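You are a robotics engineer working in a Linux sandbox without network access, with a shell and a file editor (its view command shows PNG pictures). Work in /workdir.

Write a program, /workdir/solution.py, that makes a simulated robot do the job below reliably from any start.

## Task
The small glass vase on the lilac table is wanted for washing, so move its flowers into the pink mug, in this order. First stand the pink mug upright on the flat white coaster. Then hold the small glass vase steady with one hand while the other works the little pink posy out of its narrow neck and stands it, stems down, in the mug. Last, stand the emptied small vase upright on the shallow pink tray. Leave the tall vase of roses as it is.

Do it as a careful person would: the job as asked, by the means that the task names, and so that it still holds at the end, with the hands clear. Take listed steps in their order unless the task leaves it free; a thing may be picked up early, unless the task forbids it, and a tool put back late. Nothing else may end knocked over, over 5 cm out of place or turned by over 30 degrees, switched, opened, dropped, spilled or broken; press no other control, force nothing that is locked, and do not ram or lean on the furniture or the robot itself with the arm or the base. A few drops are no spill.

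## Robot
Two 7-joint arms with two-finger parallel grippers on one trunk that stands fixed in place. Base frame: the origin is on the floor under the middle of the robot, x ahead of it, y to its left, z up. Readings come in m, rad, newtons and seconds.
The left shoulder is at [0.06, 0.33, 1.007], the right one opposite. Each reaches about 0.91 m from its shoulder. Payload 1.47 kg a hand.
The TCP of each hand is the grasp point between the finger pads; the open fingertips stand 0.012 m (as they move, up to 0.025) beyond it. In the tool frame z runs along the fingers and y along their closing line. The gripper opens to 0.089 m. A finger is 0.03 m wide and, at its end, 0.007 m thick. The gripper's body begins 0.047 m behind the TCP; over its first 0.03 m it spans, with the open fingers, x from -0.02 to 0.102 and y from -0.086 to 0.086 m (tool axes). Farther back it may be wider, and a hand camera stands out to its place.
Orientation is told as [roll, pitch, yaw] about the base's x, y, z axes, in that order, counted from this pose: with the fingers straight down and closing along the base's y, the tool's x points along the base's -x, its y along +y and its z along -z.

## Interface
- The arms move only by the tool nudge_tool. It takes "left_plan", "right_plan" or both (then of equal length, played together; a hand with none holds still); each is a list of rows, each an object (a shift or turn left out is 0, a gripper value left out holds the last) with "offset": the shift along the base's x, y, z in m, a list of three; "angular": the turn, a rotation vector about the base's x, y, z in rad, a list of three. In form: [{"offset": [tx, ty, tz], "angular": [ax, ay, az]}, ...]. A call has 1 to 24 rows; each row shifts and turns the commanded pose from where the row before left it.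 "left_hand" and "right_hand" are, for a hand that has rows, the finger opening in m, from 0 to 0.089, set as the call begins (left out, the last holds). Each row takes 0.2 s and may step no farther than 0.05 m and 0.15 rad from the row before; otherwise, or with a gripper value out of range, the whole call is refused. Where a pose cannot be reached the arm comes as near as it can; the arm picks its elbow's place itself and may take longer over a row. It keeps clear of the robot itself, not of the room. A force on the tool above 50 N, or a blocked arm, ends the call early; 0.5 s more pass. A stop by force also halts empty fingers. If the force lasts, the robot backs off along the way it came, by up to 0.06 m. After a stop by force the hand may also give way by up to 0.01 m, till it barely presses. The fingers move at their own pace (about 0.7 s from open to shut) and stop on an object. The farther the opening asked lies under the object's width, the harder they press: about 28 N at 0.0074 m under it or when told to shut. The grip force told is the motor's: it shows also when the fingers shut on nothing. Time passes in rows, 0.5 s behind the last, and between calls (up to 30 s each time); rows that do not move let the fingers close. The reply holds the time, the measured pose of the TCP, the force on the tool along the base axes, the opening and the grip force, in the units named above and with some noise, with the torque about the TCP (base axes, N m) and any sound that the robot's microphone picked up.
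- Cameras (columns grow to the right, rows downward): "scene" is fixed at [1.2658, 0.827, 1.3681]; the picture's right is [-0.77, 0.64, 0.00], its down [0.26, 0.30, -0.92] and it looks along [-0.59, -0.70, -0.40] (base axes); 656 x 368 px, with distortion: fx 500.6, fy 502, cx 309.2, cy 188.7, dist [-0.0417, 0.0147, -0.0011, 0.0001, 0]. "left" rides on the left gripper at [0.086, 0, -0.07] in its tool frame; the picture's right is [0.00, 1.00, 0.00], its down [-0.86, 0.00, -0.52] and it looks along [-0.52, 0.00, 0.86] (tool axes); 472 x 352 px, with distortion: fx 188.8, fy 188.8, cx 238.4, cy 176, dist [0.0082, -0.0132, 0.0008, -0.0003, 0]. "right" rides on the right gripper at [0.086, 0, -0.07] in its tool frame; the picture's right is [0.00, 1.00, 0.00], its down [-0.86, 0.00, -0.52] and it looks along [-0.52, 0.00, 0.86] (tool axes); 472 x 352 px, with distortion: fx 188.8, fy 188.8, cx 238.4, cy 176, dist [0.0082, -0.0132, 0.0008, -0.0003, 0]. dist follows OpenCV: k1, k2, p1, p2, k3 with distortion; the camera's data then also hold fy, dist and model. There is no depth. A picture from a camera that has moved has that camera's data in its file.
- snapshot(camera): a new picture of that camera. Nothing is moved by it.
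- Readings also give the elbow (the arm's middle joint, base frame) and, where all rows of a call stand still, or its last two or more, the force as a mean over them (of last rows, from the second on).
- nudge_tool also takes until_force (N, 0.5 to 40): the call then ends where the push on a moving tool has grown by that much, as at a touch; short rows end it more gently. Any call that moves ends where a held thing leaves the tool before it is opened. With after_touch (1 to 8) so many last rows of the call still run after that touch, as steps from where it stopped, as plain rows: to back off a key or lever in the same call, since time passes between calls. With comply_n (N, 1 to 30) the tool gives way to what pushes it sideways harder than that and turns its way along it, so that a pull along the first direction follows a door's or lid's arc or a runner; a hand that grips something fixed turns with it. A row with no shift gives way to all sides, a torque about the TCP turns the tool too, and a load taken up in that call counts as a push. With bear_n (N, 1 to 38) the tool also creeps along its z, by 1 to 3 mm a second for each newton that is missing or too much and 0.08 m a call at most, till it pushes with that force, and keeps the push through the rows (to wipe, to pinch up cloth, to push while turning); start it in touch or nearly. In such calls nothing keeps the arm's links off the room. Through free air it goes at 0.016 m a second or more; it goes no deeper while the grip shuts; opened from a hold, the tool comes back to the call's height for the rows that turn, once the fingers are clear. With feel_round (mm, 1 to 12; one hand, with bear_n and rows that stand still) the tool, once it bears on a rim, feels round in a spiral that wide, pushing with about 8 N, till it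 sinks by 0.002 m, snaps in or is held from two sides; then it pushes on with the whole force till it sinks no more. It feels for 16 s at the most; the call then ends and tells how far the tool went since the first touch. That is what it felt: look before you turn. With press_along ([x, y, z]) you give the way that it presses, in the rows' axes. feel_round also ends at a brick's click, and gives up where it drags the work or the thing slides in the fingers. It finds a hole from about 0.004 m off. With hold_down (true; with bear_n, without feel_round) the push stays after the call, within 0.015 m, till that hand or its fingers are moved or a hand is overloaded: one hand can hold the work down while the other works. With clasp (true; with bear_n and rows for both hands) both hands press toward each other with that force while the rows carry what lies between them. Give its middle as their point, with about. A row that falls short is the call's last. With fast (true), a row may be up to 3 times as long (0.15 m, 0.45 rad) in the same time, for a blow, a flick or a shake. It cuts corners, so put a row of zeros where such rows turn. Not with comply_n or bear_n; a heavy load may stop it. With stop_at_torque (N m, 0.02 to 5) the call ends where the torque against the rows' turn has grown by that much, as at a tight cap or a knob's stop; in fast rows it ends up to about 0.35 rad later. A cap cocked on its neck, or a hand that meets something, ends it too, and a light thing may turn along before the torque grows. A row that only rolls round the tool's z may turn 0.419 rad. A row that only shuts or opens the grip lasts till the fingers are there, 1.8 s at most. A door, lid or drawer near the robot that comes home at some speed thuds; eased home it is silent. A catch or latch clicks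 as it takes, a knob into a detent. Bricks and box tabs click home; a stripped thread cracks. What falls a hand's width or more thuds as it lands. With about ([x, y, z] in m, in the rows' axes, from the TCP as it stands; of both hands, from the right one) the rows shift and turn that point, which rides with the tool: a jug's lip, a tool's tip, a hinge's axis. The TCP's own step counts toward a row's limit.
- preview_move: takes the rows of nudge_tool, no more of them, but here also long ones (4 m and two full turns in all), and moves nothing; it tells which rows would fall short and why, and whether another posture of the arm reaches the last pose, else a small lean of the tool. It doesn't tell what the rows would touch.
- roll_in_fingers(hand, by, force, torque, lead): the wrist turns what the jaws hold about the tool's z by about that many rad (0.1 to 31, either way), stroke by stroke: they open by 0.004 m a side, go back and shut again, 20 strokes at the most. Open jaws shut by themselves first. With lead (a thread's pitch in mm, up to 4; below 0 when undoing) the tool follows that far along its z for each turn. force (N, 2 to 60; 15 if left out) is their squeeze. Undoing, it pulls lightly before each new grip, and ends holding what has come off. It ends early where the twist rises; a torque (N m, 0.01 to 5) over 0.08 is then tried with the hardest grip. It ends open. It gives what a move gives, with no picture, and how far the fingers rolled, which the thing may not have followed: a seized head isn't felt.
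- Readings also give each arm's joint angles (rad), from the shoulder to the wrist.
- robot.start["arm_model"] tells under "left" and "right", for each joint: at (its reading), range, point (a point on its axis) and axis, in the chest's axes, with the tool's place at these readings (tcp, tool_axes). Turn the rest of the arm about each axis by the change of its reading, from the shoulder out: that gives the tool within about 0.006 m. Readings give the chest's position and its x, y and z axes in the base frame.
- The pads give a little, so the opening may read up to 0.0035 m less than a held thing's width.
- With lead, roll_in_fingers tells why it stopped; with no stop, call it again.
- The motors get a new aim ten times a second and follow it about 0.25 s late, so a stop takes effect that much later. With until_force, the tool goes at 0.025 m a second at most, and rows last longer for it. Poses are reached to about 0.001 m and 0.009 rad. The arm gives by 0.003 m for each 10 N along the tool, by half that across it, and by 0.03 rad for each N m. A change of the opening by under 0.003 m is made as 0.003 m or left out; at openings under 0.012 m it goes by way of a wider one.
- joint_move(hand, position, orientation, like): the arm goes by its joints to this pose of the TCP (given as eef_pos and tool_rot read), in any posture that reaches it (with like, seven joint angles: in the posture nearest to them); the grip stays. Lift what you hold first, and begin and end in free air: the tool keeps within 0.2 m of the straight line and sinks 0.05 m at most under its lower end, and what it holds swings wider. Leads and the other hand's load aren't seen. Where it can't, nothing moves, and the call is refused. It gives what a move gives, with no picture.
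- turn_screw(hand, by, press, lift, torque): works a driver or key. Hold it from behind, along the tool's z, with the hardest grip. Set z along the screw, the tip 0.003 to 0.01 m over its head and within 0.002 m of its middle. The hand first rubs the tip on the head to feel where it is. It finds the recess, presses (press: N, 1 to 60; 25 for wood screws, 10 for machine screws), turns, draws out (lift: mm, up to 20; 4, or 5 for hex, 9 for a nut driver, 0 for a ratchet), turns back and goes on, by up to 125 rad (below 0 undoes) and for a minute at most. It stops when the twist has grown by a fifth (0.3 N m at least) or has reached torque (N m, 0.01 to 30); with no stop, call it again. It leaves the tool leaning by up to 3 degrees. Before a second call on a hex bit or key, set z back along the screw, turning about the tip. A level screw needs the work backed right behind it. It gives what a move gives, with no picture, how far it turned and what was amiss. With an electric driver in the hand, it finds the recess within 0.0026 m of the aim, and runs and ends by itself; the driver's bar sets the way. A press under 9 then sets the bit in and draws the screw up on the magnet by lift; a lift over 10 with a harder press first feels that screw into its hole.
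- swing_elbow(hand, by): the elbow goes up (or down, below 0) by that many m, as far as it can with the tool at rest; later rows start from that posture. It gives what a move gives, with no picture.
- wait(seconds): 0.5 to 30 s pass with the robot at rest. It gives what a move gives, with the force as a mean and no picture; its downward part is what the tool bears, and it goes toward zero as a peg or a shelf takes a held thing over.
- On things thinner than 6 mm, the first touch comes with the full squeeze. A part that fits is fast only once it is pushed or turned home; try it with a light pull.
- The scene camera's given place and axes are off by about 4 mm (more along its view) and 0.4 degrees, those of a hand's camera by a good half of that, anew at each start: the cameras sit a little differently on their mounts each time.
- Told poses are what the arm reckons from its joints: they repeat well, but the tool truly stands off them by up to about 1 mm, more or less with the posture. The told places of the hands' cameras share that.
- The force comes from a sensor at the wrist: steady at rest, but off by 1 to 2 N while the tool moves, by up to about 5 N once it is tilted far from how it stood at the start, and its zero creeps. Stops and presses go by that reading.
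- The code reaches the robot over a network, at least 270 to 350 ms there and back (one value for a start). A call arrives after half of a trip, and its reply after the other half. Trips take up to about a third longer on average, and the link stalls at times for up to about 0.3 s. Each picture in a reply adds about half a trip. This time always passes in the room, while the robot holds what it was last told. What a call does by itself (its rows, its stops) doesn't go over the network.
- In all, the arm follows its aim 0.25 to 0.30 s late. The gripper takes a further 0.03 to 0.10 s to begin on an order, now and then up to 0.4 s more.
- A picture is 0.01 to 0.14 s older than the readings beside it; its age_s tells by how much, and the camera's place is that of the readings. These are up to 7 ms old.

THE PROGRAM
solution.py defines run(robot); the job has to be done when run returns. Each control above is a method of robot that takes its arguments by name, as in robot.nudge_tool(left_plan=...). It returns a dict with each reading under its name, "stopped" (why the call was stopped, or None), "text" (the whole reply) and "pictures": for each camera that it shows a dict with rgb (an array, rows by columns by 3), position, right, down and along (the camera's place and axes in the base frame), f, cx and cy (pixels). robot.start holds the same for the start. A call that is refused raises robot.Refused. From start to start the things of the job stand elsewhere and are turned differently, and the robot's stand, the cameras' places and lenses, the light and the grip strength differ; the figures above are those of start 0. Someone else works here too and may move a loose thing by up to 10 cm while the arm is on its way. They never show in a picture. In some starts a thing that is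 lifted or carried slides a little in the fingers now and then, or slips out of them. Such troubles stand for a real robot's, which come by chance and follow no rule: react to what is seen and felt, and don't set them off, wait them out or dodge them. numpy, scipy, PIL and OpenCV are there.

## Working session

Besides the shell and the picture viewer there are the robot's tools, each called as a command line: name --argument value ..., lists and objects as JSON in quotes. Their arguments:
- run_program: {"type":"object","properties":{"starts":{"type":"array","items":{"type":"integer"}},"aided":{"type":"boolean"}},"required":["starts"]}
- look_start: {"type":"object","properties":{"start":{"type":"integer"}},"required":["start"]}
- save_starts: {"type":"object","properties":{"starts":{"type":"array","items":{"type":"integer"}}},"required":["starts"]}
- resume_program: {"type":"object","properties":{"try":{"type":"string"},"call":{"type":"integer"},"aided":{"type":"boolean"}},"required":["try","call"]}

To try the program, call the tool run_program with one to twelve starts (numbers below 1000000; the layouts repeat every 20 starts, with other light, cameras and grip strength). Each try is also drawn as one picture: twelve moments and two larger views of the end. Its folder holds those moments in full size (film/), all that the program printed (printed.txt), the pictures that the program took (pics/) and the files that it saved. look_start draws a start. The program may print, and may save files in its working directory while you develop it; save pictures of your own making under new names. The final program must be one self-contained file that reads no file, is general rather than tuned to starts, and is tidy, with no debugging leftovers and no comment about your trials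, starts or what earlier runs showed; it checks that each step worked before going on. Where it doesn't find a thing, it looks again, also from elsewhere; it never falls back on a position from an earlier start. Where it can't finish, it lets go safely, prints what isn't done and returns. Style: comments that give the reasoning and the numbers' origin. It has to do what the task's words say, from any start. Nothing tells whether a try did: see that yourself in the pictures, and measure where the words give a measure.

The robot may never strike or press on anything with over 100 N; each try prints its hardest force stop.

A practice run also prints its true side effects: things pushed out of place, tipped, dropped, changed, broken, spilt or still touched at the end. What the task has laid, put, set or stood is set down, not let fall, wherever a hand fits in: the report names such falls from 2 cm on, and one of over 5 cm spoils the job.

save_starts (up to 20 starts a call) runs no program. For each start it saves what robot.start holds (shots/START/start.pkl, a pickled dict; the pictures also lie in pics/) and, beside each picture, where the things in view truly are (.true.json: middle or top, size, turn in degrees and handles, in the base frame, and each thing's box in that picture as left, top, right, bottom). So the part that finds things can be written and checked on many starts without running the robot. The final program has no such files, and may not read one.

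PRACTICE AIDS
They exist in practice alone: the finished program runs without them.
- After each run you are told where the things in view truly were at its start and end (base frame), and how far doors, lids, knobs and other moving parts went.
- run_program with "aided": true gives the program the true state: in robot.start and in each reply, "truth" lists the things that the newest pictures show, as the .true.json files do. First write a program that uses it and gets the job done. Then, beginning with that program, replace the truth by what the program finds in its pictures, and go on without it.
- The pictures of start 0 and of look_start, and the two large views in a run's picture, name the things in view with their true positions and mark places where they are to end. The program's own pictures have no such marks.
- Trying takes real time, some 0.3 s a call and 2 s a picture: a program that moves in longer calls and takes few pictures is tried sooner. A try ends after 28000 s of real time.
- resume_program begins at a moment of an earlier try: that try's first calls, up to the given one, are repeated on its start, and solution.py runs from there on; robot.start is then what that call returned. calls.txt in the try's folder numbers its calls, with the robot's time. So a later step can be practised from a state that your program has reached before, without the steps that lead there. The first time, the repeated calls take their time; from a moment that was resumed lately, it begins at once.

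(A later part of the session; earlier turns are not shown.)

run_program --starts '[223,226,229,231]'

```text
start 223: the program ran to its end; ended at 159 s after 98 calls; force stops 0; side effects: none; picture: runs/068_start223/film.png
truly, at the start (base frame, m): mug middle [0.503, -0.165, 0.809], turned 151.0 degrees; coaster middle [0.821, -0.059, 0.763], turned 99.0 degrees; small glass vase middle [0.75, 0.04, 0.795], turned -90.0 degrees; pink posy middle [0.75, 0.034, 0.835], turned -90.0 degrees; staff mug top [0.519, -0.174, 0.768], turned 151.0 degrees; nib drying tray middle [0.65, 0.22, 0.768], turned -90.0 degrees
truly, at the end (base frame, m): mug middle [0.826, -0.067, 0.812], turned 49.0 degrees; coaster middle [0.82, -0.059, 0.763], turned 98.0 degrees; small glass vase middle [0.65, 0.224, 0.799], turned -33.0 degrees; pink posy middle [0.8, -0.066, 0.852], turned 21.0 degrees; staff mug top [0.814, -0.08, 0.772], turned 49.0 degrees; nib drying tray middle [0.65, 0.22, 0.768], turned -90.0 degrees
Starting over: the posy did not stay upright in the mug.
Done: the posy stands in the mug on the coaster, and the vase on the tray.

start 226: the program ran to its end; ended at 165 s after 108 calls; force stops 0; side effects: none; picture: runs/068_start226/film.png
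truly, at the start (base frame, m): mug middle [0.587, -0.156, 0.809], turned 68.0 degrees; coaster middle [0.755, -0.068, 0.763], turned 35.0 degrees; small glass vase middle [0.75, 0.04, 0.795], turned -90.0 degrees; pink posy middle [0.75, 0.034, 0.835], turned -90.0 degrees; staff mug top [0.58, -0.173, 0.768], turned 68.0 degrees; nib drying tray middle [0.65, 0.22, 0.768], turned -90.0 degrees
truly, at the end (base frame, m): mug middle [0.76, -0.041, 0.812], turned 39.0 degrees; coaster middle [0.755, -0.043, 0.763], turned 36.0 degrees; small glass vase middle [0.647, 0.227, 0.799], turned -74.0 degrees; pink posy middle [0.74, -0.066, 0.839], turned -172.0 degrees; staff mug top [0.746, -0.052, 0.772], turned 39.0 degrees; nib drying tray middle [0.65, 0.22, 0.768], turned -90.0 degrees
Done: the posy stands in the mug on the coaster, and the vase on the tray.

start 229: the program ran to its end; ended at 176 s after 108 calls; force stops 0; side effects: none; picture: runs/068_start229/film.png
truly, at the start (base frame, m): mug middle [0.489, 0.081, 0.808], turned -68.0 degrees; coaster middle [0.809, -0.07, 0.763], turned 10.0 degrees; small glass vase middle [0.75, 0.04, 0.795], turned -90.0 degrees; pink posy middle [0.75, 0.034, 0.835], turned -90.0 degrees; staff mug top [0.482, 0.098, 0.768], turned -68.0 degrees; nib drying tray middle [0.65, 0.22, 0.768], turned -90.0 degrees
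truly, at the end (base frame, m): mug middle [0.84, -0.087, 0.812], turned -8.0 degrees; coaster middle [0.829, -0.082, 0.763], turned 7.0 degrees; small glass vase middle [0.647, 0.214, 0.799], turned -29.0 degrees; pink posy middle [0.818, -0.102, 0.841], turned -54.0 degrees; staff mug top [0.822, -0.084, 0.772], turned -8.0 degrees; nib drying tray middle [0.65, 0.22, 0.768], turned -91.0 degrees
Done: the posy stands in the mug on the coaster, and the vase on the tray.

start 231: the program ran to its end; ended at 162 s after 104 calls; force stops 0; side effects: none; picture: runs/068_start231/film.png
truly, at the start (base frame, m): mug middle [0.522, 0.062, 0.809], turned 80.0 degrees; coaster middle [0.886, -0.115, 0.763], turned -97.0 degrees; small glass vase middle [0.75, -0.06, 0.795], turned -90.0 degrees; pink posy middle [0.75, -0.066, 0.835], turned -90.0 degrees; staff mug top [0.519, 0.045, 0.768], turned 80.0 degrees; nib drying tray middle [0.65, 0.12, 0.768], turned -90.0 degrees
truly, at the end (base frame, m): mug middle [0.908, -0.094, 0.812], turned 32.0 degrees; coaster middle [0.899, -0.102, 0.763], turned -99.0 degrees; small glass vase middle [0.649, 0.12, 0.799], turned -80.0 degrees; pink posy middle [0.894, -0.12, 0.841], turned -52.0 degrees; staff mug top [0.893, -0.104, 0.772], turned 32.0 degrees; nib drying tray middle [0.65, 0.12, 0.768], turned -90.0 degrees
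Done: the posy stands in the mug on the coaster, and the vase on the tray.
```

View /workdir/runs/068_start223/film.png

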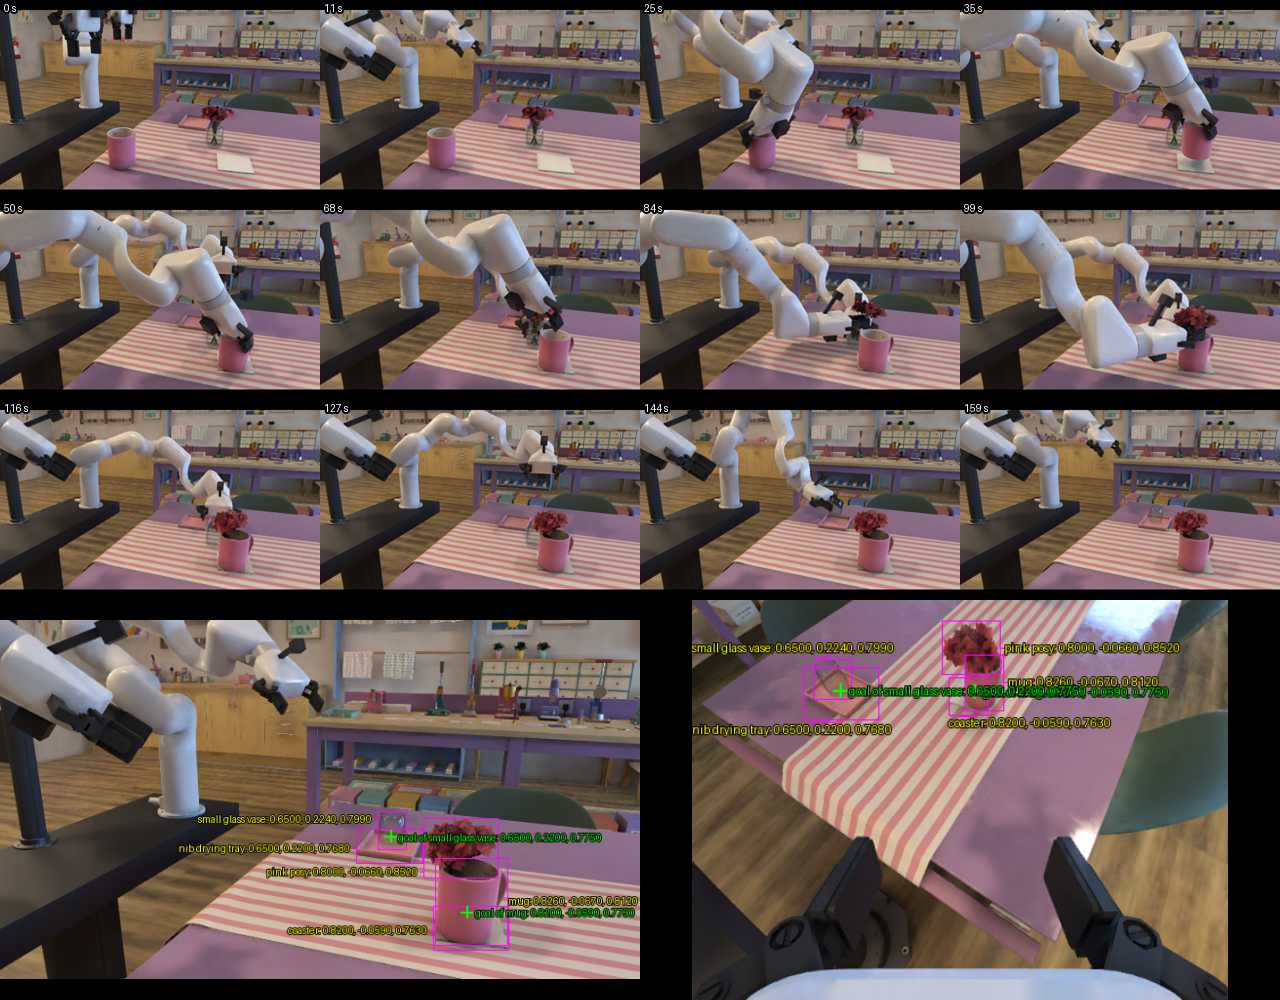

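run_program --starts '[224,232,237]'

```text
start 224: the program ran to its end; ended at 166 s after 105 calls; force stops 0; side effects: none; picture: runs/069_start224/film.png
truly, at the start (base frame, m): mug middle [0.568, -0.152, 0.808], turned 101.0 degrees; coaster middle [0.778, -0.11, 0.763], turned 78.0 degrees; small glass vase middle [0.75, -0.01, 0.795], turned -90.0 degrees; pink posy middle [0.75, -0.016, 0.835], turned -90.0 degrees; staff mug top [0.571, -0.17, 0.768], turned 101.0 degrees; nib drying tray middle [0.65, 0.17, 0.768], turned -90.0 degrees
truly, at the end (base frame, m): mug middle [0.786, -0.102, 0.812], turned 40.0 degrees; coaster middle [0.781, -0.109, 0.763], turned 78.0 degrees; small glass vase middle [0.652, 0.177, 0.799], turned -29.0 degrees; pink posy middle [0.772, -0.128, 0.841], turned -44.0 degrees; staff mug top [0.772, -0.113, 0.772], turned 40.0 degrees; nib drying tray middle [0.65, 0.17, 0.768], turned -90.0 degrees
Done: the posy stands in the mug on the coaster, and the vase on the tray.

start 232: the program ran to its end; ended at 174 s after 109 calls; force stops 0; side effects: none; picture: runs/069_start232/film.png
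truly, at the start (base frame, m): mug middle [0.506, -0.014, 0.808], turned 86.0 degrees; coaster middle [0.637, -0.003, 0.763], turned -104.0 degrees; small glass vase middle [0.75, 0.09, 0.795], turned -90.0 degrees; pink posy middle [0.75, 0.084, 0.835], turned -90.0 degrees; staff mug top [0.505, -0.032, 0.768], turned 86.0 degrees; nib drying tray middle [0.65, 0.27, 0.768], turned -90.0 degrees
truly, at the end (base frame, m): mug middle [0.64, 0.004, 0.812], turned 52.0 degrees; coaster middle [0.636, -0.002, 0.763], turned -104.0 degrees; small glass vase middle [0.659, 0.278, 0.799], turned -76.0 degrees; pink posy middle [0.615, -0.01, 0.842], turned -128.0 degrees; staff mug top [0.629, -0.01, 0.772], turned 52.0 degrees; nib drying tray middle [0.65, 0.27, 0.768], turned -90.0 degrees
Done: the posy stands in the mug on the coaster, and the vase on the tray.

start 237: the program ran to its end; ended at 170 s after 106 calls; force stops 0; side effects: none; picture: runs/069_start237/film.png
truly, at the start (base frame, m): mug middle [0.571, -0.092, 0.808], turned -154.0 degrees; coaster middle [0.834, -0.075, 0.763], turned -24.0 degrees; small glass vase middle [0.75, 0.04, 0.795], turned -90.0 degrees; pink posy middle [0.75, 0.034, 0.835], turned -90.0 degrees; staff mug top [0.587, -0.084, 0.768], turned -154.0 degrees; nib drying tray middle [0.65, 0.22, 0.768], turned -90.0 degrees
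truly, at the end (base frame, m): mug middle [0.828, -0.06, 0.812], turned 69.0 degrees; coaster middle [0.825, -0.067, 0.763], turned -23.0 degrees; small glass vase middle [0.652, 0.228, 0.799], turned -133.0 degrees; pink posy middle [0.813, -0.09, 0.839], turned 169.0 degrees; staff mug top [0.821, -0.077, 0.772], turned 69.0 degrees; nib drying tray middle [0.65, 0.22, 0.768], turned -91.0 degrees
Done: the posy stands in the mug on the coaster, and the vase on the tray.
```

```bash
cd /workdir; cmp solution.py dev/final_067.py && cmp solution.py runs/069_start237/solution.py && echo "delivered file = validated file"; grep -n -i -E "truth|pickle|open\(|imwrite|trial|start [0-9]" solution.py; grep -H -v '^Done' runs/06[789]_*/printed.txt; python - <<'EOF'
import cv2,glob,numpy as np
ims=[]
for d in sorted(glob.glob('/workdir/runs/06[789]_*')):
    f=sorted(glob.glob(d+'/pics/*_right.png'))[-1];g=sorted(glob.glob(d+'/pics/*_scene.png'))[-1]
    im=np.vstack([cv2.resize(cv2.imread(g)[100:,40:616],(384,179)),cv2.resize(cv2.imread(f)[:190,60:412],(384,207))])
    cv2.putText(im,d[-3:],(5,22),0,0.8,(0,255,255),2);ims.append(im)
cv2.imwrite('/workdir/dev/v.png',np.vstack([np.hstack(ims[:5]),np.hstack(ims[5:])]))
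EOF
```

```text
delivered file = validated file
runs/068_start223/printed.txt:Starting over: the posy did not stay upright in the mug.
```

View /workdir/dev/v.png

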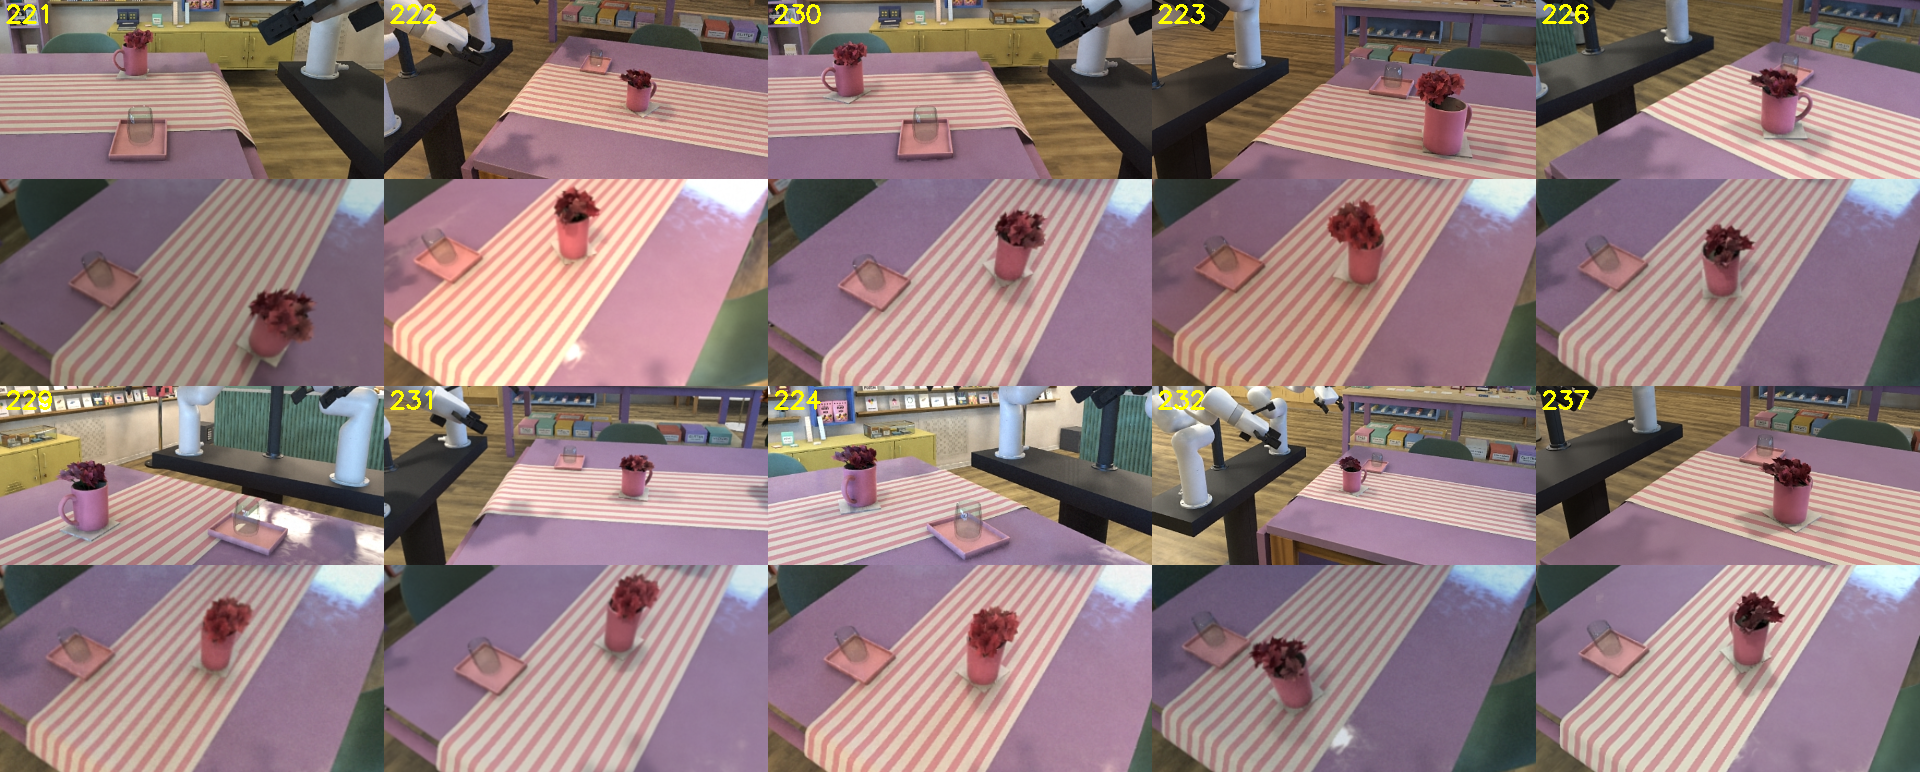

